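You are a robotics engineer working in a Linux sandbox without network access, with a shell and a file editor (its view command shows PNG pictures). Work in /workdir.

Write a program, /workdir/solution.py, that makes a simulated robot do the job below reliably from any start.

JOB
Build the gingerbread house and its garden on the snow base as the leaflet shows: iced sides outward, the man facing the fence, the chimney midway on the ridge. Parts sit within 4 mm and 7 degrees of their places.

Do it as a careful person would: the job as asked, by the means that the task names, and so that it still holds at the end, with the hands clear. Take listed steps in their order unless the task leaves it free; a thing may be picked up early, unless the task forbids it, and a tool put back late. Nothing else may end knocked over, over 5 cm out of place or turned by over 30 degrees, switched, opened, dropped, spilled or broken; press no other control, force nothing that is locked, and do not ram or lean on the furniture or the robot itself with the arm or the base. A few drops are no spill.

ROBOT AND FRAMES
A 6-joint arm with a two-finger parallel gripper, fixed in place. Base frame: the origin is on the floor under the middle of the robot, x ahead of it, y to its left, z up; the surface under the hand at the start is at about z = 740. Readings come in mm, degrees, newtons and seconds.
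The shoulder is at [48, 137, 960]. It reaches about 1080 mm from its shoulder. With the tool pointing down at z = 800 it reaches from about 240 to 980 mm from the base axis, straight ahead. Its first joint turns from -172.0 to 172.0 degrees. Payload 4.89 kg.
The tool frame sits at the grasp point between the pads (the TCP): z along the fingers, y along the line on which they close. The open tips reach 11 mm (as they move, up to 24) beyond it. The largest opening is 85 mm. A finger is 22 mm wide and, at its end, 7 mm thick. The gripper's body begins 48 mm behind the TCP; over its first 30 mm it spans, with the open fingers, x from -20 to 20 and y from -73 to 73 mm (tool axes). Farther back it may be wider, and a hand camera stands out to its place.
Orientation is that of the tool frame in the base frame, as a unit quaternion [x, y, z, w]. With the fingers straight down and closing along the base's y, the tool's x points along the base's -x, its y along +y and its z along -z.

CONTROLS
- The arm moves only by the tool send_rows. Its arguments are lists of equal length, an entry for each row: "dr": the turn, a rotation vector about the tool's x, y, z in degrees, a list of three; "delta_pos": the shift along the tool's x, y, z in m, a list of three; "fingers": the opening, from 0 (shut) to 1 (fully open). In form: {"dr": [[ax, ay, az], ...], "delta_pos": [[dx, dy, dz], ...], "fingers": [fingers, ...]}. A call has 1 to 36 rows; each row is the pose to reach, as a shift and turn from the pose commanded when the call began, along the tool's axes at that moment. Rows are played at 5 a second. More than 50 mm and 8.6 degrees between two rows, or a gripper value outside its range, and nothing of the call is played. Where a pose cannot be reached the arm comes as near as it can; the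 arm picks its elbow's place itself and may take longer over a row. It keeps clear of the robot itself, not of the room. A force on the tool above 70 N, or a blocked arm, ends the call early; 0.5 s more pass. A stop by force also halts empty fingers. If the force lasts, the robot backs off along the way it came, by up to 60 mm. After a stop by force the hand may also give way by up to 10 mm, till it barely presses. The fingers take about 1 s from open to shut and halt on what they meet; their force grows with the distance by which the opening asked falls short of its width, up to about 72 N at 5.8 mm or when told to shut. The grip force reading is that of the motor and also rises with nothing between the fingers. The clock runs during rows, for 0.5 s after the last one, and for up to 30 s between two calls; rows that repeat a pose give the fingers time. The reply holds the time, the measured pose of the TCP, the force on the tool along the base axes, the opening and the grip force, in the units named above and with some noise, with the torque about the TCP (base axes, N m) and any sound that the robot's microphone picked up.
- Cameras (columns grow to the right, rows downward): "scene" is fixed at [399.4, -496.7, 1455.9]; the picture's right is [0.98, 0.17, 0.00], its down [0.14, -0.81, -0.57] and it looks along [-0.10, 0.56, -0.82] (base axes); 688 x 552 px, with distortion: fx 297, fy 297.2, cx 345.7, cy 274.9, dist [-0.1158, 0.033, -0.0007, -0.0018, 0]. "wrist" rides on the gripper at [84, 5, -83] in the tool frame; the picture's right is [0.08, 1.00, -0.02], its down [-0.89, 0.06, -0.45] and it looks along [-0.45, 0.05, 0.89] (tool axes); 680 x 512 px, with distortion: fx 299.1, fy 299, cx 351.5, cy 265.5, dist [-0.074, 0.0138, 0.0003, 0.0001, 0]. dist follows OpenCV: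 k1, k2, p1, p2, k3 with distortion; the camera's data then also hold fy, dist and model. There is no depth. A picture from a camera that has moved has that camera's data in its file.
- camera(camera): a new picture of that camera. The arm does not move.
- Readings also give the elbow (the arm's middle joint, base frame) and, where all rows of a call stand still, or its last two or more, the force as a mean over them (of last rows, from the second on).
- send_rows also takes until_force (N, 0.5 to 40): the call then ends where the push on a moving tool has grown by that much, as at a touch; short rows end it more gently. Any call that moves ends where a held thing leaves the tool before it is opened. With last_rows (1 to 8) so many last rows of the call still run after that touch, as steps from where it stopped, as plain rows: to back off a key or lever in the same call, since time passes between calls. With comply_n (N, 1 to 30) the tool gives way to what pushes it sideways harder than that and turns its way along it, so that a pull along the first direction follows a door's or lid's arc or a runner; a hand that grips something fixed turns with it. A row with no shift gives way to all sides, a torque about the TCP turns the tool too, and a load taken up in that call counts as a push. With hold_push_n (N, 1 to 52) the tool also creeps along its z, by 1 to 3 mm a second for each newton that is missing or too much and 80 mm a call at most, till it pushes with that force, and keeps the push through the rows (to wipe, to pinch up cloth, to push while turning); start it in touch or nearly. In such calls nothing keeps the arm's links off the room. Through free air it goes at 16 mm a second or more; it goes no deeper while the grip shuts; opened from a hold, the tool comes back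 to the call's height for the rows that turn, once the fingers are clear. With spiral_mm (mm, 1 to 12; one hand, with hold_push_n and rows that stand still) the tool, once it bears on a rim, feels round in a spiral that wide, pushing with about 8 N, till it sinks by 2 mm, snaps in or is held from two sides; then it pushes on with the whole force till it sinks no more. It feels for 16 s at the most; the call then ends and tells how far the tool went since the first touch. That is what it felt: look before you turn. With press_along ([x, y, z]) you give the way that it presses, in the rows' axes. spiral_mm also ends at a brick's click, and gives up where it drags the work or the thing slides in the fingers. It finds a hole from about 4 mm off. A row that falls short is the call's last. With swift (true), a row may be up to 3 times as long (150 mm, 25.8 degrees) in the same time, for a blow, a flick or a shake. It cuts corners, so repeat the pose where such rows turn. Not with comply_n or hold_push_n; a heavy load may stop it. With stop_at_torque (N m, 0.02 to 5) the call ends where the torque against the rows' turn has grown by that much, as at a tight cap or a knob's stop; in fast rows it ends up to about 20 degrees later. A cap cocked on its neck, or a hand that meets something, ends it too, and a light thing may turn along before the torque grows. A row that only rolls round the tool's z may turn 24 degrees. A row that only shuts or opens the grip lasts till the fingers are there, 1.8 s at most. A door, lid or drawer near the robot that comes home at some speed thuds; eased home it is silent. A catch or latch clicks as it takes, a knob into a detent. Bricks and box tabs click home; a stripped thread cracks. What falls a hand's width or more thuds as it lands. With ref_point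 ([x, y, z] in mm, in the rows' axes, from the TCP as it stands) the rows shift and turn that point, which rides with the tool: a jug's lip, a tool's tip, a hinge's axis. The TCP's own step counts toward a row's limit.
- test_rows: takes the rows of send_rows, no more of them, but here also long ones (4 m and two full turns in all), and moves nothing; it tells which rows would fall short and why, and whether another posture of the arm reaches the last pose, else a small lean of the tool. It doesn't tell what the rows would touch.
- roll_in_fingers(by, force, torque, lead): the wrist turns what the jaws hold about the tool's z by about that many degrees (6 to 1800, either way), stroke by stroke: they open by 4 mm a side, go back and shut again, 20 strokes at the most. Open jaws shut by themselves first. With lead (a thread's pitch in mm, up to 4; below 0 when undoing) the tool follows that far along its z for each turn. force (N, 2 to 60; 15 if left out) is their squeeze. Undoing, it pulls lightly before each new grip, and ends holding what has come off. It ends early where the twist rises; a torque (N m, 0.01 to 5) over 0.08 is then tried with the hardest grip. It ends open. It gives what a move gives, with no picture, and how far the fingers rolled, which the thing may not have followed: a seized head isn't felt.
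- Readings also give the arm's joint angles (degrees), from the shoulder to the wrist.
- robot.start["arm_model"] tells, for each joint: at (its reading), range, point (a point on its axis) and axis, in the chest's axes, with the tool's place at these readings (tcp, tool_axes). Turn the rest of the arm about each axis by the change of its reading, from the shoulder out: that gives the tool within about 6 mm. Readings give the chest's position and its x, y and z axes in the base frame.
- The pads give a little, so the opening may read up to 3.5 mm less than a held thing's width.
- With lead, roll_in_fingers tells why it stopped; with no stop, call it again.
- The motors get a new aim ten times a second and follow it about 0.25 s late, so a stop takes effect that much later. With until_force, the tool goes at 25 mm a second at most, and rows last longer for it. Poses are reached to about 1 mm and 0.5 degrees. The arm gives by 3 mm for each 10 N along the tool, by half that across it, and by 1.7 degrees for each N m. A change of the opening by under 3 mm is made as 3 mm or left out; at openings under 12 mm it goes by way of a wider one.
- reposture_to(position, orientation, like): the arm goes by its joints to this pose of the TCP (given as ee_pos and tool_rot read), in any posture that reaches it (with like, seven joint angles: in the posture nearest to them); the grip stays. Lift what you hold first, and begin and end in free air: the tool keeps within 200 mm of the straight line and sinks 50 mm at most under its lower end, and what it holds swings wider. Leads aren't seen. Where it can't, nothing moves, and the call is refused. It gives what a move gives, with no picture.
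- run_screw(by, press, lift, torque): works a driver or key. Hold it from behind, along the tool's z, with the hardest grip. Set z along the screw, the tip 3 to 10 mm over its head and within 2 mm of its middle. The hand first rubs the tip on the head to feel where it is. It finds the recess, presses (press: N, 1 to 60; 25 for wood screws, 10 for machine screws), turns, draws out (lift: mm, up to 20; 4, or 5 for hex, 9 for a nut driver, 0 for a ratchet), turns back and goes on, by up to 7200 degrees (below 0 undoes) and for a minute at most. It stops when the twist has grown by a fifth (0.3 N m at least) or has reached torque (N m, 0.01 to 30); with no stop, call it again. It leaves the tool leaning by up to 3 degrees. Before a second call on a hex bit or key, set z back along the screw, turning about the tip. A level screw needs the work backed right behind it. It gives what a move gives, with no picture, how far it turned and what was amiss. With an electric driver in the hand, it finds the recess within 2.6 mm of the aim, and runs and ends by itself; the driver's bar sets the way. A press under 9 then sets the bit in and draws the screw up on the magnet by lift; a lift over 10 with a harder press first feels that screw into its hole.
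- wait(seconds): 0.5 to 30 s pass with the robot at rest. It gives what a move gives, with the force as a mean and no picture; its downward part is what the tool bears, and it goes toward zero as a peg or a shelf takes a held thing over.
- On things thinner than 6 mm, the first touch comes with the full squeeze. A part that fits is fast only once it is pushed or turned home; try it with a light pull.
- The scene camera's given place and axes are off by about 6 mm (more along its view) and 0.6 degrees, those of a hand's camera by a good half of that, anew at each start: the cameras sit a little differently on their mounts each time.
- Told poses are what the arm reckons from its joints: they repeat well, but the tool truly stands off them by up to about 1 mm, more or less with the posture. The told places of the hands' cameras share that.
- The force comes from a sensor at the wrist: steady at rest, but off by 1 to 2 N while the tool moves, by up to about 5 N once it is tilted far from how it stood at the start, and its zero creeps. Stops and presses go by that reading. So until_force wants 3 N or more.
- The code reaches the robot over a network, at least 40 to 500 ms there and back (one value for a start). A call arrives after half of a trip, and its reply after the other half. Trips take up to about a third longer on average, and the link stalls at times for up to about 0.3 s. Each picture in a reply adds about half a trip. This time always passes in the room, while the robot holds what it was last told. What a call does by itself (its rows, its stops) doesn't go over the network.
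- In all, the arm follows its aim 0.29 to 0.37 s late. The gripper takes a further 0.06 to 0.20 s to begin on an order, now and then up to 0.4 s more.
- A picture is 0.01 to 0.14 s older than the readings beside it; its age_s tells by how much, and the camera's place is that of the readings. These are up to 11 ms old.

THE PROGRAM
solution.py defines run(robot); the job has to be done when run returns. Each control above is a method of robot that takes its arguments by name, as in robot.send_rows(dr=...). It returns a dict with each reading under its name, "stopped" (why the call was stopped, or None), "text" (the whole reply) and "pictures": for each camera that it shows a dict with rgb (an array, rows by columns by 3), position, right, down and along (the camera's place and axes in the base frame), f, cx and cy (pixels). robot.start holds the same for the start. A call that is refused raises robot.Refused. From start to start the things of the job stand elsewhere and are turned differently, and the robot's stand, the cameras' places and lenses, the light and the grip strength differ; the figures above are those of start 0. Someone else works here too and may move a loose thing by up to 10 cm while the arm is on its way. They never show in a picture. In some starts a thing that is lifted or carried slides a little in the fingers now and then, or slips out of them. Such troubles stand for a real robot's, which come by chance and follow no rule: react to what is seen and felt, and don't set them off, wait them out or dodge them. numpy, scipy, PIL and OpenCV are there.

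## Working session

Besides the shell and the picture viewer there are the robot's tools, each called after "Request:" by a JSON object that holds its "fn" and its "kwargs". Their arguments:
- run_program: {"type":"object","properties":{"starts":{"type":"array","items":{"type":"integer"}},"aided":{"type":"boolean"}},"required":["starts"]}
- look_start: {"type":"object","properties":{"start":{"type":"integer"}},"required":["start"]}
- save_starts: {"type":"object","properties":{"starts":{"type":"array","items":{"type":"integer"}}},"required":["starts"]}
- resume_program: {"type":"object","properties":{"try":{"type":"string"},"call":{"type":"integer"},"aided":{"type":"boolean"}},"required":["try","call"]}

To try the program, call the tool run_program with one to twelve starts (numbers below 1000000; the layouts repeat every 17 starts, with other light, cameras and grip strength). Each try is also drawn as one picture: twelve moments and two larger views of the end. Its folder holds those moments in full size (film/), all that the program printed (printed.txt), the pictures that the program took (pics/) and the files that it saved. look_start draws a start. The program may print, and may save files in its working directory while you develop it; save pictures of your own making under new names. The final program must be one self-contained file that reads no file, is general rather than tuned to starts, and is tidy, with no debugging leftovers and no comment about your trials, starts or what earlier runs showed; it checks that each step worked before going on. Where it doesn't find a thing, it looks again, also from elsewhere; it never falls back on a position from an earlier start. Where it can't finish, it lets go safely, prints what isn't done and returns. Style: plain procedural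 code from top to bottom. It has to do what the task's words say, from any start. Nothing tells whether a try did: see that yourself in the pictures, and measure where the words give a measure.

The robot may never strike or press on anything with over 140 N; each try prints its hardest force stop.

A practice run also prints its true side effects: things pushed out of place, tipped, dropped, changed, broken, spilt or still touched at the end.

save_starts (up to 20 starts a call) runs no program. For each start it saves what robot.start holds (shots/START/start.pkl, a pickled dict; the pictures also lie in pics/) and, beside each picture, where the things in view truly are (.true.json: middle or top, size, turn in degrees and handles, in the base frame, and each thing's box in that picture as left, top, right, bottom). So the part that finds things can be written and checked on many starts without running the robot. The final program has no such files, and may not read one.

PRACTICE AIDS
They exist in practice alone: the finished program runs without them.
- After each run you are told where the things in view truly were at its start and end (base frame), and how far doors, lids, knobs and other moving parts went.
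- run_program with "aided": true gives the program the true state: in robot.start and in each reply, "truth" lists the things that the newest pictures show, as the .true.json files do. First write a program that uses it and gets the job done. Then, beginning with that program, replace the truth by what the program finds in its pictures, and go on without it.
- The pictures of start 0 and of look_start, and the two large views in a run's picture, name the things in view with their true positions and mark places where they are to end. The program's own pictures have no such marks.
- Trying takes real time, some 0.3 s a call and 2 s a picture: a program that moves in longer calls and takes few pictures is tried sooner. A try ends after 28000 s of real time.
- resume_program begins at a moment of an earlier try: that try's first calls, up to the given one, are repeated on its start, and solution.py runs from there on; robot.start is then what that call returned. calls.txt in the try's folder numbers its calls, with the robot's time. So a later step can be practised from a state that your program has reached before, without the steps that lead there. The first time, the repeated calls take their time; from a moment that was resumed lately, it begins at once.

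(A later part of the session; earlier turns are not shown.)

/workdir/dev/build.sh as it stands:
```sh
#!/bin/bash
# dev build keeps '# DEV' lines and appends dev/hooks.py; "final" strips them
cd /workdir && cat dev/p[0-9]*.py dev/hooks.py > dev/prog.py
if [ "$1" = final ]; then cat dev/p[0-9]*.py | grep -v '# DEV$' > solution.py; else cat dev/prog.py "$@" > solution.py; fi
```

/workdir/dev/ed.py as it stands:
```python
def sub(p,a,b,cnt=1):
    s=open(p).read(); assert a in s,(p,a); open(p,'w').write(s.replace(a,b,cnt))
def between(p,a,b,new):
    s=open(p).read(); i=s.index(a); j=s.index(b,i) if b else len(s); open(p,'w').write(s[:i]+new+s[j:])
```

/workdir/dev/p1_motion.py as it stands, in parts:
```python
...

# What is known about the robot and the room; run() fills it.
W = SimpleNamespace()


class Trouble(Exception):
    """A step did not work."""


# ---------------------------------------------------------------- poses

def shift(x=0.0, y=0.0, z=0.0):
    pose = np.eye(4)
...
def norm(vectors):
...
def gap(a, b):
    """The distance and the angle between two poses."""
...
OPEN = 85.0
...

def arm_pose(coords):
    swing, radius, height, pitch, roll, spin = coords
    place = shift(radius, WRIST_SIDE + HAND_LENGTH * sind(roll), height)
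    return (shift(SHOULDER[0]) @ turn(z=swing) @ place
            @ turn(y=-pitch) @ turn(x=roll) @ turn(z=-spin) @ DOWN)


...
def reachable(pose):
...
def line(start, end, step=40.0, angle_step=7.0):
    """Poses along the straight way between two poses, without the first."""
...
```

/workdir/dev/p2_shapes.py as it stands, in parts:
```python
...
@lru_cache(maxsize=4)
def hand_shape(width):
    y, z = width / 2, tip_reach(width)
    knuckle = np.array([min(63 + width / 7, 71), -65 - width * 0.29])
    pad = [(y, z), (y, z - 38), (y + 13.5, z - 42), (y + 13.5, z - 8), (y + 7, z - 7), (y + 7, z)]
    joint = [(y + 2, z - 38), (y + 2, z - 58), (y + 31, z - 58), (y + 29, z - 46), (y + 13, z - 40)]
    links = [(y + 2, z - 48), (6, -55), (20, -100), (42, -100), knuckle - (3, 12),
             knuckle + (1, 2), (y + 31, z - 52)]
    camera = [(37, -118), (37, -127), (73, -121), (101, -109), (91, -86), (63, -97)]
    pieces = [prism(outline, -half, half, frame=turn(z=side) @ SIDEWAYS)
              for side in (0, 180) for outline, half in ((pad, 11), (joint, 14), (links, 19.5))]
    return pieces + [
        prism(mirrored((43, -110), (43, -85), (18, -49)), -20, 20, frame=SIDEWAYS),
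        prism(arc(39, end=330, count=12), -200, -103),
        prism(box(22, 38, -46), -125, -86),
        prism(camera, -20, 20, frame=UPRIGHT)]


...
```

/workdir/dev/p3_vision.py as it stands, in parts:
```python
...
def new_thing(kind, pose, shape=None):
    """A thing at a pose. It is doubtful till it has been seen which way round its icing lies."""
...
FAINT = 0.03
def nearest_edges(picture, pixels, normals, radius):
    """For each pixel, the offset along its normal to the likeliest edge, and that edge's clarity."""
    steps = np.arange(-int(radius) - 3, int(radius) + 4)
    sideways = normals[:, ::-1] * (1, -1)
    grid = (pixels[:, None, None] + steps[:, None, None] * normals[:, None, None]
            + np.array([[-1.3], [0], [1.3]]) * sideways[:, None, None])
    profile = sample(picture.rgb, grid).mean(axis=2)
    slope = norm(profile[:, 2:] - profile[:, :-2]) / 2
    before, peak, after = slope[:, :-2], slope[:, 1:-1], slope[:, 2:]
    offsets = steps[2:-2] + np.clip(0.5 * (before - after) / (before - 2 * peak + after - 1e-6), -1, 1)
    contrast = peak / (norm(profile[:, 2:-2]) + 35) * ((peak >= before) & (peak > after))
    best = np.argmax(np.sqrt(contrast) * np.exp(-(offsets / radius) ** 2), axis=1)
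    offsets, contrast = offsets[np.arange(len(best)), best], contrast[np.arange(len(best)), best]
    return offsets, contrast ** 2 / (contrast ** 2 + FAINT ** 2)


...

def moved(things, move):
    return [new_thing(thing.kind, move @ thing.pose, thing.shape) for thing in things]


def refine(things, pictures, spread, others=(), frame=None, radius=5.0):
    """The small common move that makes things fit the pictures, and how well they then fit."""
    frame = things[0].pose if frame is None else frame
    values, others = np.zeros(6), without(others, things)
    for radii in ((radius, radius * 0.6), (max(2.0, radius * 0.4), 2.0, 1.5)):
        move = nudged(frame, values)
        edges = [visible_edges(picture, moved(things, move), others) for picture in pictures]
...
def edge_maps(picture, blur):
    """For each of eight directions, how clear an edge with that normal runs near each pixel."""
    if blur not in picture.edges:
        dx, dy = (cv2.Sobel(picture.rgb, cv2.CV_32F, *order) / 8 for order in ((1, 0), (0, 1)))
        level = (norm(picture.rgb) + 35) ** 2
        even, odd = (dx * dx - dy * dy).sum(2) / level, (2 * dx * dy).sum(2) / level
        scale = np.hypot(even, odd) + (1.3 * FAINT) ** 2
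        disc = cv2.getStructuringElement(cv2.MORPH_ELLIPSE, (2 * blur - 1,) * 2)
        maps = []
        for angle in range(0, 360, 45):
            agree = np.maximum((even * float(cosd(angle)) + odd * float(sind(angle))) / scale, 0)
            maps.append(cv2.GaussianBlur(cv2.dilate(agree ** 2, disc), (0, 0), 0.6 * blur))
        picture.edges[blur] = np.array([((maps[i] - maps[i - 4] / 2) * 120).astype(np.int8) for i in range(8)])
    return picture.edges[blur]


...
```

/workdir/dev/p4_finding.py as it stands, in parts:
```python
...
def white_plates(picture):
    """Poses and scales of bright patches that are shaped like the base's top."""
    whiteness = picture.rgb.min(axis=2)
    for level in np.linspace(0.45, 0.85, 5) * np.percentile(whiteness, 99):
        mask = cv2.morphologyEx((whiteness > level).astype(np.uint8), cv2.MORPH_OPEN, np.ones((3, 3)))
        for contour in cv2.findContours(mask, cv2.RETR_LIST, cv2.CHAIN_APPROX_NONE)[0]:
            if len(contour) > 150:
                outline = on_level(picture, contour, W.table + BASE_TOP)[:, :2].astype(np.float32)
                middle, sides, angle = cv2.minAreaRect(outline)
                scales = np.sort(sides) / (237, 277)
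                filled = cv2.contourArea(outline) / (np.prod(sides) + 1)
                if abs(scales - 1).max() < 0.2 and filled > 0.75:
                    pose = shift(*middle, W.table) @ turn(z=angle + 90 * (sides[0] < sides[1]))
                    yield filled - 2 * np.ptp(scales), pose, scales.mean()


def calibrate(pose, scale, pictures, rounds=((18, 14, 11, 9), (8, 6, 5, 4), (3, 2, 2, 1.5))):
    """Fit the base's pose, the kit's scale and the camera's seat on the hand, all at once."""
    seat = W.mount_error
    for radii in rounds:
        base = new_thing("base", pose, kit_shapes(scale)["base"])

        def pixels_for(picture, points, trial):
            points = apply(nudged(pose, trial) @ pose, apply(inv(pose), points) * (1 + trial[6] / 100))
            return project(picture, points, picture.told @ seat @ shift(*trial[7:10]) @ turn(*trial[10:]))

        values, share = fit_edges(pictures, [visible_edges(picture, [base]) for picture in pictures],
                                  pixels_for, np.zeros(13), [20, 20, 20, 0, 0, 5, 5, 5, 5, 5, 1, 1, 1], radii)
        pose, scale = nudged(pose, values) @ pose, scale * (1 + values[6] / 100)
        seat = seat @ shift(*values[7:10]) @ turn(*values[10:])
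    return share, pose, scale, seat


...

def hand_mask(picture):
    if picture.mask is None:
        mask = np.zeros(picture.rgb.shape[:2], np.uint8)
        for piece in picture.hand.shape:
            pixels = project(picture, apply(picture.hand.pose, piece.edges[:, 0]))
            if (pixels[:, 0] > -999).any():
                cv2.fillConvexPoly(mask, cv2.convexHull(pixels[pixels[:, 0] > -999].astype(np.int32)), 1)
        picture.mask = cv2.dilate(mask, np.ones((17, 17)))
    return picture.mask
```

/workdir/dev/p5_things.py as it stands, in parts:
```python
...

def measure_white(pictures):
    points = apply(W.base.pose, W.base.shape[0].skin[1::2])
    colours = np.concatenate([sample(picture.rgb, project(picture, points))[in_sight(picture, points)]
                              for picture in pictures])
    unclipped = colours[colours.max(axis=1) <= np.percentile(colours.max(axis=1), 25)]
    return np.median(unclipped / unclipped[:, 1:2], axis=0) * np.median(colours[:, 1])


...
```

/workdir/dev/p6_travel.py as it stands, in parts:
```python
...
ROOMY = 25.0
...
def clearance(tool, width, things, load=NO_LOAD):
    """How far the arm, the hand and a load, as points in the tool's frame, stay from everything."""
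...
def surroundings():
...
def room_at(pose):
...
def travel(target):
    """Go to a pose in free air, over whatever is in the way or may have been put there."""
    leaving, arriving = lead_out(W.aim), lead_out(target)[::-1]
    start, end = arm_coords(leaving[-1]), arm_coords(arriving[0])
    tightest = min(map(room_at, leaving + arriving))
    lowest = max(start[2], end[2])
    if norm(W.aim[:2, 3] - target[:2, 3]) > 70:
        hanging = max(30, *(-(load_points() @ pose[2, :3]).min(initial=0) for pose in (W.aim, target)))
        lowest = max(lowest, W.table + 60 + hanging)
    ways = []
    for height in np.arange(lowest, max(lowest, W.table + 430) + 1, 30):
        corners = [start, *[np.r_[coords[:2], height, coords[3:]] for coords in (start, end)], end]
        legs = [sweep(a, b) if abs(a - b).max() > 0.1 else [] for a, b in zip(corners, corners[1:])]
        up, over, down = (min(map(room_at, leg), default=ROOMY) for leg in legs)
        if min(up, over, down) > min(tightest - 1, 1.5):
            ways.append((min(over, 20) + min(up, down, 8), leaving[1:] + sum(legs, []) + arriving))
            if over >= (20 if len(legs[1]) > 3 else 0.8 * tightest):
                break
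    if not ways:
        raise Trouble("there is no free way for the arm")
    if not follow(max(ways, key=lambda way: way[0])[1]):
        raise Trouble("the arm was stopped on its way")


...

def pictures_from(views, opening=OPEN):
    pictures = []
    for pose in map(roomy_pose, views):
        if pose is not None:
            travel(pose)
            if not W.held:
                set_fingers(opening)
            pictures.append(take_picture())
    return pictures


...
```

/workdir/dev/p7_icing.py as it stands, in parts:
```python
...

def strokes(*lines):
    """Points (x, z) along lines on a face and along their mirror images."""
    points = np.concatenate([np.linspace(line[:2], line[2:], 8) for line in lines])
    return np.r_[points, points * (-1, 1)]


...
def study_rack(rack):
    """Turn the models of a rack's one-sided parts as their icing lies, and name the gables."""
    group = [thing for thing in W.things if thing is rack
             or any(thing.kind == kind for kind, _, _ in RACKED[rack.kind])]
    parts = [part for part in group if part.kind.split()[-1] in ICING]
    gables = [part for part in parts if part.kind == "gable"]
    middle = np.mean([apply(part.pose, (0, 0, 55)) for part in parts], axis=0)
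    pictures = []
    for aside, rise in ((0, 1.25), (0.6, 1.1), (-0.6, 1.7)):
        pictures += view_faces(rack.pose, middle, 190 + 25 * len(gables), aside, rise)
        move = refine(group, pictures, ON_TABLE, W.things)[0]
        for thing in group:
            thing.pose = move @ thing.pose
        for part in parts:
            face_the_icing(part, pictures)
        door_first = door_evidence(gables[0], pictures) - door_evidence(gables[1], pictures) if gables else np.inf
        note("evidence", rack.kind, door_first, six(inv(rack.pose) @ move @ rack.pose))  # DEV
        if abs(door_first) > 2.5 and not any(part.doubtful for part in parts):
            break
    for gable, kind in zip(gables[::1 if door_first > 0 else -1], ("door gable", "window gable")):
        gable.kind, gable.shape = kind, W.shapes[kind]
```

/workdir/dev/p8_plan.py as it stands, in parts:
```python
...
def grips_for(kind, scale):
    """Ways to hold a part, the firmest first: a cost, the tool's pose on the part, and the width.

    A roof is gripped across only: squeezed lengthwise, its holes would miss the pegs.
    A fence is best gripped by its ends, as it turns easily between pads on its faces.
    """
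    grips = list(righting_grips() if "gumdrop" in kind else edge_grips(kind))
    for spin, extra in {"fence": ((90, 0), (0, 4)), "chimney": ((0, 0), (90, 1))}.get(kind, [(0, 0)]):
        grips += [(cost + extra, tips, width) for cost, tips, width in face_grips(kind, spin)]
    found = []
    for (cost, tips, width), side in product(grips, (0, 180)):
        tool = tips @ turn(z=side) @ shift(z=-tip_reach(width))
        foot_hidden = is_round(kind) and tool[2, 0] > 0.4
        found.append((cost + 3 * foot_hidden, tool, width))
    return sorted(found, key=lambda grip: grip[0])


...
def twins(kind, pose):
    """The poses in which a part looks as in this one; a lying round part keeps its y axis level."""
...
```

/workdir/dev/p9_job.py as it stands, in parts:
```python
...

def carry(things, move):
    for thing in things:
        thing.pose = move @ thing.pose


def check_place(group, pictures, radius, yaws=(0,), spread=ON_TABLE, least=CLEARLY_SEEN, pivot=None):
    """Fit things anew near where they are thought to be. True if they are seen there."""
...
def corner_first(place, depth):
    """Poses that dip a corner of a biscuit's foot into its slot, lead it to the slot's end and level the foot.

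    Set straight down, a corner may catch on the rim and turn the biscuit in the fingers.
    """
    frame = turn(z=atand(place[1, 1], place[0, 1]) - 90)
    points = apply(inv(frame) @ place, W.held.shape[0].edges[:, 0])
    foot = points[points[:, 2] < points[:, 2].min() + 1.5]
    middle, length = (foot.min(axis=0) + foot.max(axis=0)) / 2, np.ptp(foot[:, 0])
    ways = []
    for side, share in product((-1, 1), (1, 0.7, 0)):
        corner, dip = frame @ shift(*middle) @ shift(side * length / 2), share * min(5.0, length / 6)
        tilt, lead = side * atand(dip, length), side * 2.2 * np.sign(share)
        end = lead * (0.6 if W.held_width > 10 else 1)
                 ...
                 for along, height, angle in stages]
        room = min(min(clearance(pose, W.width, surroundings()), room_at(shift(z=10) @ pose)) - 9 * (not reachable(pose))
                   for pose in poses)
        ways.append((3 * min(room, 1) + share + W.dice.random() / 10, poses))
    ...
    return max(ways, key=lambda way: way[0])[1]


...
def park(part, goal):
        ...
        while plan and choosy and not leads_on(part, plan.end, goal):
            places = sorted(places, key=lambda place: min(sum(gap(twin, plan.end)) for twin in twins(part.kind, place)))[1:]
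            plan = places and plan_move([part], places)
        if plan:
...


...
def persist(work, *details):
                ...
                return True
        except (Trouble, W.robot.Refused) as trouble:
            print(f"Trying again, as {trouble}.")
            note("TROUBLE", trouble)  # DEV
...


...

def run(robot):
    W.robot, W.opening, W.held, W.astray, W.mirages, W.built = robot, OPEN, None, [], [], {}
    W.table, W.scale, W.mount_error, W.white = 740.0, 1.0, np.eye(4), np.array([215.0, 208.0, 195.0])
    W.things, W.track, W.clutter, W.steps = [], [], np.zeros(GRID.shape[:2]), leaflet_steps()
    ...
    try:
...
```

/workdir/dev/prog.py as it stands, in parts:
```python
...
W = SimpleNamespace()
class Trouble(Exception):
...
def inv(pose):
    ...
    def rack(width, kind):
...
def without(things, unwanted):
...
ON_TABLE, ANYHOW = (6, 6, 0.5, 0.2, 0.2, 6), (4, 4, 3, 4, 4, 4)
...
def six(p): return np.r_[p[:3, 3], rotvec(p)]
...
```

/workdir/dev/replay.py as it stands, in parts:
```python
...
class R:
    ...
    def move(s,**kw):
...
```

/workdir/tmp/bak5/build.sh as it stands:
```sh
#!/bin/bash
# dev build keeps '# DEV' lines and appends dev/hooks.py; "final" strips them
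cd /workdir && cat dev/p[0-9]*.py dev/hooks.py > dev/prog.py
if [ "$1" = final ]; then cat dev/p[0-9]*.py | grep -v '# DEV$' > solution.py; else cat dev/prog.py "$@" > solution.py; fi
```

```bash
cd /workdir/dev; python - <<'EOF'
from ed import *
sub('p9_job.py','''        except (Trouble, W.robot.Refused) as trouble:
            print(f"Trying again''','''        except (Trouble, ValueError, W.robot.Refused) as trouble:
            print(f"Trying again''')
sub('p9_job.py','''def carry(things, move):
    for thing in things:
        thing.pose = move @ thing.pose


''','')
sub('p3_vision.py','''def moved(things, move):
    return [new_thing(thing.kind, move @ thing.pose, thing.shape) for thing in things]
''','''def moved(things, move):
    """Copies of things after a move."""
    return [new_thing(thing.kind, move @ thing.pose, thing.shape) for thing in things]


def carry(things, move):
    """Note that things have made a move."""
    for thing in things:
        thing.pose = move @ thing.pose
''')
sub('p7_icing.py','''        move = refine(group, pictures, ON_TABLE, W.things)[0]
        for thing in group:
            thing.pose = move @ thing.pose
''','''        carry(group, refine(group, pictures, ON_TABLE, W.things)[0])
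''')
sub('p7_icing.py',', six(inv(rack.pose) @ move @ rack.pose))  # DEV',')  # DEV')
EOF
cat > lint.py <<'EOF'
import ast,re,collections
src=open('/workdir/solution.py').read(); T=ast.parse(src)
loads=collections.Counter(n.id for n in ast.walk(T) if isinstance(n,ast.Name) and isinstance(n.ctx,ast.Load))
top=set()
for n in T.body:
    if isinstance(n,(ast.FunctionDef,ast.ClassDef)): top.add(n.name)
    elif isinstance(n,ast.Assign): top|={x.id for t in n.targets for x in ast.walk(t) if isinstance(x,ast.Name)}
    elif isinstance(n,(ast.Import,ast.ImportFrom)): top|={a.asname or a.name for a in n.names}
print('unused top',[t for t in top if not loads[t]])
import builtins
for f in T.body:
    if isinstance(f,ast.FunctionDef):
        st={n.id for n in ast.walk(f) if isinstance(n,ast.Name) and isinstance(n.ctx,ast.Store)}|{n.arg for n in ast.walk(f) if isinstance(n,ast.arg)}|{n.name for n in ast.walk(f) if isinstance(n,(ast.FunctionDef,ast.ExceptHandler)) and n is not f and n.name}
        ld={n.id for n in ast.walk(f) if isinstance(n,ast.Name) and isinstance(n.ctx,ast.Load)}
        if st-ld-{'_'}: print('unused',f.name,st-ld-{'_'})
        if ld-st-top-set(dir(builtins)): print('undefined',f.name,ld-st-top-set(dir(builtins)))
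        if st&top: print('shadows',f.name,st&top)
        nd=len(f.args.defaults); names=[a.arg for a in f.args.args]
        calls=[c for c in ast.walk(T) if isinstance(c,ast.Call) and getattr(c.func,'id','')==f.name]
        for i,a in list(enumerate(names))[len(names)-nd:]:
            if not any(len(c.args)>i or any(k.arg==a for k in c.keywords) or any(isinstance(x,ast.Starred) for x in c.args) for c in calls): print('default only',f.name,a)
A=[(n.attr,type(n.ctx).__name__) for n in ast.walk(T) if isinstance(n,ast.Attribute) and getattr(n.value,'id','')=='W']
print('W',sorted({a for a,c in A if c=='Store'}),'unused',{a for a,c in A if c=='Store'}-{a for a,c in A if c=='Load'})
print('long',[i+1 for i,l in enumerate(src.split('\n')) if len(l)>120],'note' ,re.findall(r'note\(|DEV|truth',src),len(src.split('\n')))
print('no doc',[f.name for f in T.body if isinstance(f,ast.FunctionDef) and not ast.get_docstring(f) and f.end_lineno-f.lineno>3])
EOF
./build.sh final; python lint.py
```

```text
unused top ['run']
shadows nearest_edges {'contrast'}
shadows edge_maps {'level'}
shadows white_plates {'level'}
default only calibrate rounds
shadows travel {'over'}
shadows strokes {'line'}
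unused grips_for {'scale'}
W ['aim', 'astray', 'base', 'built', 'clutter', 'dice', 'force', 'grip', 'heights', 'held', 'held_width', 'mirages', 'mount', 'mount_error', 'opening', 'origin', 'overview', 'picture', 'robot', 'scale', 'shapes', 'spots', 'squeeze', 'steps', 'table', 'things', 'tool', 'track', 'white', 'width'] unused set()
long [2041, 2243] note [] 2414
no doc ['arm_pose', 'reachable', 'take_reading', 'hand_shape', 'hand_mask', 'measure_white', 'set_fingers', 'take_picture', 'pictures_from', 'run']
```

```bash
cd /workdir/dev; python - <<'EOF'
from ed import *
sub('p1_motion.py','''# What is known about the robot and the room; run() fills it.
''','''# What is known about the robot and the room; run() fills it.
#   robot, tool, width, squeeze, force    the robot and its last readings
#   aim, track, opening                   the pose and the opening that it was last told
#   mount, mount_error, white, picture    the hand's camera: its seat, its white and its last picture
#   table, scale, shapes                  the table's height, and the kit's size and shapes
#   things, base, heights, clutter        the known things, and maps of whatever else stands about
#   overview, spots                       pictures of the whole table, and where the things were at first
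#   held, grip, held_width, origin        the held part, how it is gripped and where it was taken from
#   astray, mirages                       parts to be looked for, and places where they have proved not to be
#   steps, built                          the leaflet's steps, and the parts of those that are done
''')
sub('p1_motion.py','''def arm_pose(coords):
''','''def arm_pose(coords):
    """The tool pose at arm coordinates."""
''')
sub('p3_vision.py','''    contrast = peak / (norm(profile[:, 2:-2]) + 35) * ((peak >= before) & (peak > after))
    best = np.argmax(np.sqrt(contrast) * np.exp(-(offsets / radius) ** 2), axis=1)
    offsets, contrast = offsets[np.arange(len(best)), best], contrast[np.arange(len(best)), best]
    return offsets, contrast ** 2 / (contrast ** 2 + FAINT ** 2)
''','''    strength = peak / (norm(profile[:, 2:-2]) + 35) * ((peak >= before) & (peak > after))
    best = np.argmax(np.sqrt(strength) * np.exp(-(offsets / radius) ** 2), axis=1)
    offsets, strength = offsets[np.arange(len(best)), best], strength[np.arange(len(best)), best]
    return offsets, strength ** 2 / (strength ** 2 + FAINT ** 2)
''')
sub('p3_vision.py','''        level = (norm(picture.rgb) + 35) ** 2
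        even, odd = (dx * dx - dy * dy).sum(2) / level, (2 * dx * dy).sum(2) / level
''','''        light = (norm(picture.rgb) + 35) ** 2
        even, odd = (dx * dx - dy * dy).sum(2) / light, (2 * dx * dy).sum(2) / light
''')
sub('p4_finding.py','''    for level in np.linspace(0.45, 0.85, 5) * np.percentile(whiteness, 99):
        mask = cv2.morphologyEx((whiteness > level)''','''    for least in np.linspace(0.45, 0.85, 5) * np.percentile(whiteness, 99):
        mask = cv2.morphologyEx((whiteness > least)''')
sub('p4_finding.py','def calibrate(pose, scale, pictures, rounds=((18, 14, 11, 9), (8, 6, 5, 4), (3, 2, 2, 1.5))):','def calibrate(pose, scale, pictures):')
sub('p4_finding.py','for radii in rounds:','for radii in ((18, 14, 11, 9), (8, 6, 5, 4), (3, 2, 2, 1.5)):')
sub('p4_finding.py','''def hand_mask(picture):
''','''def hand_mask(picture):
    """Which pixels may show the robot's own hand."""
''')
sub('p5_things.py','''def measure_white(pictures):
''','''def measure_white(pictures):
    """The colour in which the camera shows the snow."""
''')
sub('p2_shapes.py','''def hand_shape(width):
''','''def hand_shape(width):
    """The hand's pieces at an opening, in the tool's frame; the camera is the last."""
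''')
sub('p6_travel.py','''        up, over, down = (min(map(room_at, leg), default=ROOMY) for leg in legs)
        if min(up, over, down) > min(tightest - 1, 1.5):
            ways.append((min(over, 20) + min(up, down, 8), leaving[1:] + sum(legs, []) + arriving))
            if over >= ''','''        up, across, down = (min(map(room_at, leg), default=ROOMY) for leg in legs)
        if min(up, across, down) > min(tightest - 1, 1.5):
            ways.append((min(across, 20) + min(up, down, 8), leaving[1:] + sum(legs, []) + arriving))
            if across >= ''')
sub('p6_travel.py','''def pictures_from(views, opening=OPEN):
''','''def pictures_from(views, opening=OPEN):
    """Go to each of some arm coordinates, or as near as there is room, and take a picture."""
''')
sub('p7_icing.py','''def strokes(*lines):
    """Points (x, z) along lines on a face and along their mirror images."""
    points = np.concatenate([np.linspace(line[:2], line[2:], 8) for line in lines])''','''def strokes(*lines):
    """Points (x, z) along lines on a face and along their mirror images."""
    points = np.concatenate([np.linspace(ends[:2], ends[2:], 8) for ends in lines])''')
sub('p8_plan.py','"""Ways to hold a part, the firmest first:','"""Ways to hold a part of a kit of that scale, the firmest first:')
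sub('p9_job.py','''        room = min(min(clearance(pose, W.width, surroundings()), room_at(shift(z=10) @ pose)) - 9 * (not reachable(pose))
                   for pose in poses)''','''        room = min(min(clearance(pose, W.width, surroundings()), room_at(shift(z=10) @ pose))
                   - 9 * (not reachable(pose)) for pose in poses)''')
sub('p9_job.py','''            places = sorted(places, key=lambda place: min(sum(gap(twin, plan.end)) for twin in twins(part.kind, place)))[1:]
''','''            places.sort(key=lambda place: min(sum(gap(twin, plan.end)) for twin in twins(part.kind, place)))
            del places[0]
''')
sub('p9_job.py','''def run(robot):
''','''def run(robot):
    """Survey the table, build the house and its garden, and tell what is not done."""
''')
EOF
./build.sh final; python lint.py; ./build.sh; OMP_NUM_THREADS=1 python replay.py 042_start277 | tail -3
```

```text
unused top ['run']
unused grips_for {'scale'}
W ['aim', 'astray', 'base', 'built', 'clutter', 'dice', 'force', 'grip', 'heights', 'held', 'held_width', 'mirages', 'mount', 'mount_error', 'opening', 'origin', 'overview', 'picture', 'robot', 'scale', 'shapes', 'spots', 'squeeze', 'steps', 'table', 'things', 'tool', 'track', 'white', 'width'] unused set()
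long [1485] note [] 2430
no doc ['reachable', 'take_reading', 'set_fingers', 'take_picture']
diverged at 89
real 45 cpu 45 troubles 0
calls 89 of 962 (223, 261)
```

```bash
cd /workdir/dev; python - <<'EOF'
from ed import *
sub('p9_job.py','''            places.sort(key=lambda place: min(sum(gap(twin, plan.end)) for twin in twins(part.kind, place)))
            del places[0]
''','''            tried = min(places, key=lambda place: min(sum(gap(twin, plan.end)) for twin in twins(part.kind, place)))
            places = without(places, [tried])
''')
EOF
./build.sh final; python lint.py | tail -2; awk 'length>120' ../solution.py
```

```text
long [1485] note [] 2430
no doc ['reachable', 'take_reading', 'set_fingers', 'take_picture']
    """Ways to hold a part of a kit of that scale, the firmest first: a cost, the tool's pose on the part, and the width.
```

```bash
cd /workdir/dev; python - <<'EOF'
from ed import *
sub('p8_plan.py','"""Ways to hold a part of a kit of that scale, the firmest first:','"""Ways to hold a part at that scale, the firmest first:')
EOF
./build.sh final; python lint.py | tail -2; python -c "
import sys; sys.path.insert(0,'/workdir'); import solution"; cp ../solution.py ../tmp/final1.py
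```

```text
long [] note [] 2430
no doc ['reachable', 'take_reading', 'set_fingers', 'take_picture']
```

Request:
{"fn": "run_program", "kwargs": {"starts": [286,287,288,289,290,291,292,293,294,295]}}

```text
start 286: the program ran to its end; ended at 1657 s after 853 calls; force stops 0; side effects: none; picture: runs/045_start286/film.png
truly, at the start (base frame, mm): snow base middle [641.0, 232.0, 742.0], turned -96.0 degrees; window gable middle [773.0, 482.0, 792.0], turned 89.0 degrees; door gable middle [808.0, 482.0, 792.0], turned 89.0 degrees; side wall middle [738.0, 483.0, 770.0], turned 89.0 degrees; roof panel middle [503.0, 500.0, 744.0], turned -162.0 degrees; lower tree half middle [762.0, -7.0, 770.0], turned 88.0 degrees; upper tree half middle [759.0, -90.0, 770.0], turned -92.0 degrees; biscuit fence middle [692.0, -4.0, 758.0], turned 88.0 degrees; cake pop middle [659.0, -256.0, 741.0], turned -6.0 degrees; side wall middle [703.0, 484.0, 770.0], turned 89.0 degrees; roof panel middle [556.0, -58.0, 744.0], turned -102.0 degrees; lower tree half middle [727.0, -6.0, 770.0], turned 88.0 degrees; upper tree half middle [724.0, -89.0, 770.0], turned -92.0 degrees; biscuit fence middle [656.0, -3.0, 758.0], turned 88.0 degrees; cake pop middle [603.0, -190.0, 741.0], turned -61.0 degrees; gingerbread man middle [689.0, -88.0, 771.0], turned 88.0 degrees
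truly, at the end (base frame, mm): snow base middle [641.0, 232.0, 742.0], turned -96.0 degrees; window gable middle [735.0, 222.0, 794.0], turned 84.0 degrees; door gable middle [634.0, 233.0, 794.0], turned -96.0 degrees; roof panel middle [680.0, 191.0, 830.0], turned -6.0 degrees; lower tree half middle [675.0, 128.0, 772.0], turned -96.0 degrees; upper tree half middle [675.0, 128.0, 788.0], turned -6.0 degrees; biscuit fence middle [541.0, 188.0, 759.0], turned 84.0 degrees; cake pop middle [600.0, 280.0, 770.0], turned 73.0 degrees; side wall middle [690.0, 275.0, 771.0], turned 174.0 degrees; roof panel middle [688.0, 265.0, 830.0], turned 174.0 degrees; lower tree half middle [695.0, 327.0, 772.0], turned 84.0 degrees; upper tree half middle [695.0, 327.0, 788.0], turned -6.0 degrees; biscuit fence middle [552.0, 296.0, 759.0], turned 84.0 degrees; cake pop middle [602.0, 330.0, 770.0], turned -9.0 degrees; gingerbread man middle [584.0, 156.0, 773.0], turned -96.0 degrees; biscuit chimney middle [686.0, 227.0, 866.0], turned -96.0 degrees
The house and its garden are built.

start 287: the program ran to its end; ended at 3024 s after 1465 calls; force stops 0; side effects: none; picture: runs/045_start287/film.png
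truly, at the start (base frame, mm): snow base middle [729.0, 337.0, 754.0], turned -74.0 degrees; window gable middle [790.0, 606.0, 811.0], turned 93.0 degrees; door gable middle [830.0, 608.0, 811.0], turned 93.0 degrees; side wall middle [749.0, 604.0, 786.0], turned 93.0 degrees; roof panel middle [611.0, 593.0, 756.0], turned -99.0 degrees; lower tree half middle [868.0, 119.0, 787.0], turned -84.0 degrees; upper tree half middle [875.0, 24.0, 786.0], turned -86.0 degrees; biscuit fence middle [788.0, 113.0, 772.0], turned 94.0 degrees; cake pop middle [716.0, -79.0, 753.0], turned 67.0 degrees; side wall middle [709.0, 601.0, 786.0], turned 93.0 degrees; roof panel middle [504.0, 72.0, 756.0], turned 28.0 degrees; lower tree half middle [828.0, 116.0, 787.0], turned 94.0 degrees; upper tree half middle [835.0, 21.0, 786.0], turned -86.0 degrees; biscuit fence middle [748.0, 110.0, 772.0], turned 94.0 degrees; cake pop middle [659.0, -21.0, 753.0], turned 101.0 degrees; gingerbread man middle [795.0, 18.0, 788.0], turned 94.0 degrees
truly, at the end (base frame, mm): snow base middle [729.0, 337.0, 754.0], turned -74.0 degrees; window gable middle [833.0, 367.0, 814.0], turned 106.0 degrees; door gable middle [722.0, 335.0, 814.0], turned -74.0 degrees; side wall middle [792.0, 298.0, 788.0], turned 16.0 degrees; roof panel middle [767.0, 392.0, 856.0], turned -164.0 degrees; lower tree half middle [809.0, 241.0, 789.0], turned -74.0 degrees; upper tree half middle [747.0, 461.0, 807.0], turned -165.0 degrees; biscuit fence middle [641.0, 248.0, 774.0], turned 106.0 degrees; cake pop middle [666.0, 370.0, 786.0], turned 87.0 degrees; roof panel middle [788.0, 309.0, 856.0], turned 16.0 degrees; lower tree half middle [747.0, 461.0, 789.0], turned 106.0 degrees;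 upper tree half middle [809.0, 241.0, 807.0], turned 16.0 degrees; biscuit fence middle [608.0, 367.0, 774.0], turned 106.0 degrees; cake pop middle [646.0, 424.0, 786.0], turned 9.0 degrees; gingerbread man middle [701.0, 232.0, 790.0], turned -74.0 degrees; biscuit chimney middle [777.0, 350.0, 896.0], turned -74.0 degrees
Trying again, as the fingers did not get hold of the man.
Trying again, as the fingers did not get hold of the man.
The house and its garden are built.

start 288: the program ran to its end; ended at 1551 s after 903 calls; force stops 0; side effects: none; picture: runs/045_start288/film.png
truly, at the start (base frame, mm): snow base middle [757.0, -156.0, 754.0], turned -92.0 degrees; window gable middle [793.0, 97.0, 809.0], turned 93.0 degrees; door gable middle [832.0, 100.0, 809.0], turned 93.0 degrees; side wall middle [754.0, 95.0, 784.0], turned 93.0 degrees; roof panel middle [620.0, 195.0, 756.0], turned -96.0 degrees; lower tree half middle [842.0, -371.0, 785.0], turned 89.0 degrees; upper tree half middle [840.0, -463.0, 784.0], turned -91.0 degrees; biscuit fence middle [764.0, -369.0, 771.0], turned 89.0 degrees; cake pop middle [392.0, -340.0, 752.0], turned -31.0 degrees; side wall middle [715.0, 93.0, 784.0], turned 93.0 degrees; roof panel middle [603.0, -389.0, 756.0], turned -171.0 degrees; lower tree half middle [803.0, -370.0, 785.0], turned 89.0 degrees; upper tree half middle [801.0, -463.0, 784.0], turned -91.0 degrees; biscuit fence middle [725.0, -368.0, 771.0], turned 89.0 degrees; cake pop middle [941.0, -382.0, 752.0], turned -79.0 degrees; gingerbread man middle [762.0, -462.0, 787.0], turned 89.0 degrees
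truly, at the end (base frame, mm): snow base middle [757.0, -156.0, 754.0], turned -92.0 degrees; window gable middle [863.0, -160.0, 811.0], turned 88.0 degrees; door gable middle [749.0, -156.0, 811.0], turned -92.0 degrees; side wall middle [804.0, -211.0, 787.0], turned -2.0 degrees; roof panel middle [805.0, -200.0, 852.0], turned -2.0 degrees; lower tree half middle [802.0, -269.0, 788.0], turned -92.0 degrees; upper tree half middle [802.0, -270.0, 805.0], turned -2.0 degrees; biscuit fence middle [649.0, -213.0, 773.0], turned 88.0 degrees; cake pop middle [706.0, -51.0, 784.0], turned -3.0 degrees; roof panel middle [808.0, -117.0, 852.0], turned 178.0 degrees; lower tree half middle [810.0, -47.0, 788.0], turned 88.0 degrees; upper tree half middle [810.0, -47.0, 805.0], turned -2.0 degrees; biscuit fence middle [653.0, -93.0, 773.0], turned 88.0 degrees; cake pop middle [709.0, -107.0, 784.0], turned 67.0 degrees; gingerbread man middle [700.0, -245.0, 789.0], turned -92.0 degrees; biscuit chimney middle [806.0, -158.0, 892.0], turned -92.0 degrees
The house and its garden are built.

start 289: the program ran to its end; ended at 1514 s after 829 calls; force stops 0; side effects: none; picture: runs/045_start289/film.png
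truly, at the start (base frame, mm): snow base middle [649.0, 362.0, 749.0], turned -162.0 degrees; window gable middle [747.0, 691.0, 799.0], turned 96.0 degrees; door gable middle [782.0, 694.0, 799.0], turned 96.0 degrees; side wall middle [712.0, 687.0, 776.0], turned 96.0 degrees; roof panel middle [487.0, 642.0, 751.0], turned -72.0 degrees; lower tree half middle [826.0, 166.0, 777.0], turned 93.0 degrees; upper tree half middle [831.0, 83.0, 776.0], turned -87.0 degrees; biscuit fence middle [756.0, 162.0, 764.0], turned 93.0 degrees; cake pop middle [760.0, -21.0, 748.0], turned -115.0 degrees; side wall middle [677.0, 684.0, 776.0], turned 96.0 degrees; roof panel middle [609.0, 110.0, 751.0], turned -73.0 degrees; lower tree half middle [791.0, 164.0, 777.0], turned 93.0 degrees; upper tree half middle [796.0, 81.0, 776.0], turned -87.0 degrees; biscuit fence middle [720.0, 160.0, 764.0], turned 93.0 degrees; cake pop middle [559.0, -102.0, 748.0], turned -122.0 degrees; gingerbread man middle [760.0, 79.0, 778.0], turned 93.0 degrees
truly, at the end (base frame, mm): snow base middle [646.0, 362.0, 749.0], turned -162.0 degrees; window gable middle [675.0, 272.0, 801.0], turned 18.0 degrees; door gable middle [644.0, 368.0, 801.0], turned -162.0 degrees; side wall middle [615.0, 305.0, 778.0], turned -72.0 degrees; roof panel middle [624.0, 308.0, 837.0], turned -72.0 degrees; lower tree half middle [565.0, 289.0, 779.0], turned -162.0 degrees; upper tree half middle [755.0, 352.0, 795.0], turned -72.0 degrees; biscuit fence middle [566.0, 435.0, 766.0], turned -162.0 degrees; cake pop middle [672.0, 418.0, 776.0], turned 3.0 degrees; roof panel middle [695.0, 332.0, 837.0], turned 108.0 degrees; lower tree half middle [755.0, 352.0, 779.0], turned -162.0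 degrees; upper tree half middle [565.0, 289.0, 795.0], turned -72.0 degrees; biscuit fence middle [667.0, 469.0, 766.0], turned 18.0 degrees; cake pop middle [719.0, 437.0, 776.0], turned -131.0 degrees; gingerbread man middle [553.0, 383.0, 780.0], turned -162.0 degrees; biscuit chimney middle [659.0, 320.0, 873.0], turned -162.0 degrees
The house and its garden are built.

start 290: the program ran to its end; ended at 2066 s after 1250 calls; force stops 0; side effects: none; picture: runs/045_start290/film.png
truly, at the start (base frame, mm): snow base middle [624.0, 298.0, 740.0], turned -89.0 degrees; window gable middle [774.0, 505.0, 790.0], turned 66.0 degrees; door gable middle [742.0, 519.0, 790.0], turned 66.0 degrees; side wall middle [709.0, 534.0, 768.0], turned 66.0 degrees; roof panel middle [454.0, 531.0, 741.0], turned -173.0 degrees; lower tree half middle [775.0, 94.0, 769.0], turned -89.0 degrees; upper tree half middle [778.0, 9.0, 768.0], turned -88.0 degrees; biscuit fence middle [703.0, 91.0, 755.0], turned 92.0 degrees; cake pop middle [451.0, -168.0, 738.0], turned 131.0 degrees; side wall middle [677.0, 548.0, 768.0], turned 66.0 degrees; roof panel middle [567.0, 4.0, 741.0], turned -82.0 degrees; lower tree half middle [739.0, 92.0, 769.0], turned 91.0 degrees; upper tree half middle [742.0, 8.0, 768.0], turned -88.0 degrees; biscuit fence middle [668.0, 90.0, 755.0], turned 92.0 degrees; cake pop middle [871.0, -21.0, 738.0], turned 167.0 degrees; gingerbread man middle [706.0, 7.0, 769.0], turned 92.0 degrees
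truly, at the end (base frame, mm): snow base middle [624.0, 297.0, 740.0], turned -89.0 degrees; window gable middle [720.0, 298.0, 792.0], turned 91.0 degrees; door gable middle [617.0, 297.0, 792.0], turned -89.0 degrees; side wall middle [669.0, 250.0, 770.0], turned 0.0 degrees; roof panel middle [669.0, 336.0, 829.0], turned -179.0 degrees; lower tree half middle [670.0, 197.0, 770.0], turned -89.0 degrees; upper tree half middle [670.0, 197.0, 786.0], turned 1.0 degrees; biscuit fence middle [529.0, 242.0, 757.0], turned 91.0 degrees; cake pop middle [578.0, 340.0, 768.0], turned 71.0 degrees; roof panel middle [669.0, 260.0, 829.0], turned 1.0 degrees; lower tree half middle [668.0, 399.0, 770.0], turned 91.0 degrees; upper tree half middle [668.0, 399.0, 786.0], turned 0.0 degrees; biscuit fence middle [528.0, 351.0, 757.0], turned 90.0 degrees; cake pop middle [574.0, 391.0, 768.0], turned -5.0 degrees; gingerbread man middle [576.0, 215.0, 771.0], turned -90.0 degrees; biscuit chimney middle [669.0, 298.0, 865.0], turned 91.0 degrees
The house and its garden are built.

start 291: the program ran to its end; ended at 1576 s after 836 calls; force stops 0; side effects: none; picture: runs/045_start291/film.png
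truly, at the start (base frame, mm): snow base middle [586.0, 346.0, 750.0], turned -70.0 degrees; window gable middle [704.0, 643.0, 807.0], turned -82.0 degrees; door gable middle [743.0, 648.0, 807.0], turned -82.0 degrees; side wall middle [664.0, 637.0, 781.0], turned 98.0 degrees; roof panel middle [529.0, 636.0, 752.0], turned -84.0 degrees; lower tree half middle [767.0, 148.0, 782.0], turned 94.0 degrees; upper tree half middle [774.0, 54.0, 781.0], turned -86.0 degrees; biscuit fence middle [687.0, 142.0, 768.0], turned 94.0 degrees; cake pop middle [568.0, 31.0, 748.0], turned 156.0 degrees; side wall middle [625.0, 632.0, 781.0], turned 98.0 degrees; roof panel middle [424.0, 62.0, 752.0], turned -34.0 degrees; lower tree half middle [727.0, 145.0, 782.0], turned 94.0 degrees; upper tree half middle [734.0, 51.0, 781.0], turned -86.0 degrees; biscuit fence middle [647.0, 139.0, 768.0], turned 94.0 degrees; cake pop middle [546.0, -61.0, 748.0], turned 22.0 degrees; gingerbread man middle [694.0, 48.0, 783.0], turned 94.0 degrees
truly, at the end (base frame, mm): snow base middle [584.0, 346.0, 750.0], turned -70.0 degrees; window gable middle [686.0, 384.0, 809.0], turned 110.0 degrees; door gable middle [578.0, 344.0, 809.0], turned -70.0 degrees; side wall middle [651.0, 313.0, 783.0], turned 21.0 degrees; roof panel middle [617.0, 403.0, 850.0], turned -160.0 degrees; lower tree half middle [592.0, 470.0, 784.0], turned 110.0 degrees; upper tree half middle [592.0, 471.0, 802.0], turned -160.0 degrees; biscuit fence middle [505.0, 252.0, 770.0], turned 110.0 degrees; cake pop middle [497.0, 425.0, 781.0], turned 13.0 degrees; roof panel middle [646.0, 324.0, 850.0], turned 20.0 degrees; lower tree half middle [671.0, 257.0, 784.0], turned 110.0 degrees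; upper tree half middle [672.0, 257.0, 802.0], turned 20.0 degrees; biscuit fence middle [463.0, 366.0, 770.0], turned 110.0 degrees; cake pop middle [520.0, 374.0, 781.0], turned 94.0 degrees; gingerbread man middle [566.0, 241.0, 786.0], turned -70.0 degrees; biscuit chimney middle [631.0, 363.0, 891.0], turned -70.0 degrees
The house and its garden are built.

start 292: the program ran to its end; ended at 1966 s after 1040 calls; force stops 0; side effects: none; picture: runs/045_start292/film.png
truly, at the start (base frame, mm): snow base middle [635.0, 328.0, 749.0], turned -52.0 degrees; window gable middle [587.0, 611.0, 801.0], turned 142.0 degrees; door gable middle [565.0, 582.0, 801.0], turned 142.0 degrees; side wall middle [542.0, 554.0, 778.0], turned 142.0 degrees; roof panel middle [383.0, 448.0, 751.0], turned -75.0 degrees; lower tree half middle [874.0, 244.0, 779.0], turned 130.0 degrees; upper tree half middle [927.0, 177.0, 778.0], turned -52.0 degrees; biscuit fence middle [817.0, 200.0, 765.0], turned 128.0 degrees; cake pop middle [705.0, -59.0, 748.0], turned 79.0 degrees; side wall middle [520.0, 525.0, 778.0], turned 142.0 degrees; roof panel middle [735.0, 104.0, 751.0], turned -42.0 degrees; lower tree half middle [846.0, 222.0, 779.0], turned 128.0 degrees; upper tree half middle [899.0, 154.0, 778.0], turned -52.0 degrees; biscuit fence middle [789.0, 177.0, 765.0], turned 128.0 degrees; cake pop middle [835.0, 17.0, 748.0], turned -32.0 degrees; gingerbread man middle [870.0, 132.0, 779.0], turned 128.0 degrees
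truly, at the end (base frame, mm): snow base middle [635.0, 327.0, 749.0], turned -52.0 degrees; window gable middle [713.0, 387.0, 802.0], turned 128.0 degrees; door gable middle [630.0, 323.0, 802.0], turned -52.0 degrees; roof panel middle [648.0, 385.0, 840.0], turned -142.0 degrees; lower tree half middle [734.0, 274.0, 780.0], turned -52.0 degrees; upper tree half middle [735.0, 274.0, 797.0], turned 38.0 degrees; biscuit fence middle [592.0, 223.0, 767.0], turned 128.0 degrees; cake pop middle [572.0, 333.0, 778.0], turned 112.0 degrees; side wall middle [641.0, 394.0, 779.0], turned -142.0 degrees; roof panel middle [695.0, 325.0, 840.0], turned 38.0 degrees; lower tree half middle [607.0, 437.0, 780.0], turned 128.0 degrees; upper tree half middle [608.0, 437.0, 797.0], turned -142.0 degrees; biscuit fence middle [524.0, 310.0, 767.0], turned -52.0 degrees; cake pop middle [537.0, 371.0, 778.0], turned 42.0 degrees; gingerbread man middle [648.0, 230.0, 781.0], turned -52.0 degrees; biscuit chimney middle [671.0, 355.0, 877.0], turned -52.0 degrees
The house and its garden are built.

start 293: the program ran to its end; ended at 2082 s after 876 calls; force stops 0; side effects: none; picture: runs/045_start293/film.png
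truly, at the start (base frame, mm): snow base middle [720.0, 235.0, 745.0], turned -86.0 degrees; window gable middle [848.0, 526.0, 802.0], turned 79.0 degrees; door gable middle [887.0, 518.0, 802.0], turned 79.0 degrees; side wall middle [809.0, 534.0, 777.0], turned 79.0 degrees; roof panel middle [646.0, 499.0, 748.0], turned -108.0 degrees; lower tree half middle [890.0, 18.0, 778.0], turned 91.0 degrees; upper tree half middle [890.0, -76.0, 777.0], turned -89.0 degrees; biscuit fence middle [810.0, 18.0, 763.0], turned 91.0 degrees; cake pop middle [516.0, 13.0, 744.0], turned -176.0 degrees; side wall middle [770.0, 541.0, 777.0], turned 79.0 degrees; roof panel middle [671.0, -45.0, 748.0], turned -70.0 degrees; lower tree half middle [850.0, 18.0, 778.0], turned 91.0 degrees; upper tree half middle [851.0, -76.0, 777.0], turned -89.0 degrees; biscuit fence middle [771.0, 17.0, 763.0], turned 91.0 degrees; cake pop middle [870.0, -148.0, 751.0], turned 18.0 degrees; gingerbread man middle [811.0, -76.0, 779.0], turned 91.0 degrees
truly, at the end (base frame, mm): snow base middle [719.0, 237.0, 745.0], turned -87.0 degrees; window gable middle [826.0, 243.0, 804.0], turned 93.0 degrees; door gable middle [711.0, 237.0, 804.0], turned -87.0 degrees; side wall middle [772.0, 186.0, 779.0], turned 3.0 degrees; roof panel middle [771.0, 198.0, 845.0], turned 3.0 degrees; lower tree half middle [775.0, 128.0, 780.0], turned -87.0 degrees; upper tree half middle [774.0, 127.0, 798.0], turned 3.0 degrees; biscuit fence middle [609.0, 292.0, 765.0], turned 93.0 degrees; cake pop middle [666.0, 283.0, 777.0], turned 78.0 degrees; side wall middle [766.0, 293.0, 779.0], turned -177.0 degrees; roof panel middle [766.0, 282.0, 845.0], turned -177.0 degrees; lower tree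 half middle [763.0, 352.0, 780.0], turned -87.0 degrees; upper tree half middle [763.0, 352.0, 798.0], turned 3.0 degrees; biscuit fence middle [616.0, 171.0, 765.0], turned 93.0 degrees; cake pop middle [659.0, 338.0, 777.0], turned 5.0 degrees; gingerbread man middle [669.0, 142.0, 781.0], turned -87.0 degrees
The house and its garden are built.

start 294: the program ran to its end; ended at 1944 s after 851 calls; force stops 0; side effects: none; picture: runs/045_start294/film.png
truly, at the start (base frame, mm): snow base middle [686.0, 308.0, 751.0], turned -93.0 degrees; window gable middle [746.0, 598.0, 808.0], turned -83.0 degrees; door gable middle [786.0, 603.0, 808.0], turned -83.0 degrees; side wall middle [706.0, 594.0, 782.0], turned 97.0 degrees; roof panel middle [658.0, 741.0, 753.0], turned 174.0 degrees; lower tree half middle [782.0, 88.0, 783.0], turned 86.0 degrees; upper tree half middle [774.0, -6.0, 782.0], turned -94.0 degrees; biscuit fence middle [702.0, 94.0, 769.0], turned 86.0 degrees; cake pop middle [741.0, -126.0, 749.0], turned -120.0 degrees; side wall middle [667.0, 589.0, 782.0], turned 97.0 degrees; roof panel middle [463.0, 71.0, 753.0], turned -15.0 degrees; lower tree half middle [742.0, 91.0, 783.0], turned 85.0 degrees; upper tree half middle [735.0, -3.0, 782.0], turned -94.0 degrees; biscuit fence middle [662.0, 97.0, 769.0], turned 86.0 degrees; cake pop middle [810.0, 23.0, 757.0], turned 63.0 degrees; gingerbread man middle [695.0, 0.0, 784.0], turned 86.0 degrees
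truly, at the end (base frame, mm): snow base middle [684.0, 307.0, 751.0], turned -93.0 degrees; window gable middle [793.0, 302.0, 810.0], turned 87.0 degrees; door gable middle [677.0, 308.0, 810.0], turned -93.0 degrees; side wall middle [732.0, 250.0, 784.0], turned -3.0 degrees; roof panel middle [733.0, 262.0, 851.0], turned -3.0 degrees; lower tree half middle [729.0, 191.0, 785.0], turned -93.0 degrees; upper tree half middle [740.0, 418.0, 803.0], turned 177.0 degrees; biscuit fence middle [579.0, 373.0, 771.0], turned 87.0 degrees; cake pop middle [636.0, 358.0, 782.0], turned 70.0 degrees; roof panel middle [738.0, 347.0, 851.0], turned 177.0 degrees; lower tree half middle [740.0, 418.0, 785.0], turned 87.0 degrees; upper tree half middle [729.0, 190.0, 803.0], turned 177.0 degrees; biscuit fence middle [573.0, 252.0, 771.0], turned 87.0 degrees; cake pop middle [634.0, 415.0, 782.0], turned -3.0 degrees; gingerbread man middle [625.0, 217.0, 786.0], turned -93.0 degrees; biscuit chimney middle [735.0, 305.0, 892.0], turned -93.0 degrees
The house and its garden are built.

start 295: the program ran to its end; ended at 2078 s after 971 calls; force stops 0; side effects: none; picture: runs/045_start295/film.png
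truly, at the start (base frame, mm): snow base middle [607.0, 214.0, 743.0], turned -175.0 degrees; window gable middle [813.0, 446.0, 799.0], turned 83.0 degrees; door gable middle [774.0, 451.0, 799.0], turned 83.0 degrees; side wall middle [736.0, 456.0, 774.0], turned 83.0 degrees; roof panel middle [584.0, 457.0, 746.0], turned -92.0 degrees; lower tree half middle [775.0, -57.0, 775.0], turned 87.0 degrees; upper tree half middle [771.0, -149.0, 774.0], turned -93.0 degrees; biscuit fence middle [698.0, -53.0, 761.0], turned 87.0 degrees; cake pop middle [576.0, 37.0, 742.0], turned -118.0 degrees; side wall middle [697.0, 460.0, 774.0], turned 83.0 degrees; roof panel middle [583.0, -67.0, 746.0], turned -94.0 degrees; lower tree half middle [737.0, -55.0, 775.0], turned 87.0 degrees; upper tree half middle [733.0, -147.0, 774.0], turned -93.0 degrees; biscuit fence middle [659.0, -52.0, 761.0], turned 87.0 degrees; cake pop middle [347.0, 100.0, 742.0], turned 4.0 degrees; gingerbread man middle [694.0, -145.0, 776.0], turned 87.0 degrees
truly, at the end (base frame, mm): snow base middle [607.0, 214.0, 743.0], turned -175.0 degrees; window gable middle [615.0, 110.0, 801.0], turned 5.0 degrees; door gable middle [606.0, 221.0, 801.0], turned -175.0 degrees; side wall middle [558.0, 161.0, 776.0], turned -85.0 degrees; roof panel middle [652.0, 169.0, 841.0], turned 95.0 degrees; lower tree half middle [501.0, 156.0, 777.0], turned 5.0 degrees; upper tree half middle [720.0, 174.0, 794.0], turned -86.0 degrees; biscuit fence middle [657.0, 323.0, 763.0], turned 5.0 degrees; cake pop middle [704.0, 275.0, 774.0], turned 2.0 degrees; roof panel middle [570.0, 162.0, 841.0], turned -85.0 degrees; lower tree half middle [720.0, 174.0, 777.0], turned -175.0 degrees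; upper tree half middle [500.0, 156.0, 794.0], turned -85.0 degrees; biscuit fence middle [539.0, 313.0, 763.0], turned -175.0 degrees; cake pop middle [649.0, 266.0, 774.0], turned 3.0 degrees; gingerbread man middle [513.0, 260.0, 778.0], turned -175.0 degrees; biscuit chimney middle [611.0, 165.0, 880.0], turned -175.0 degrees
The house and its garden are built.
```

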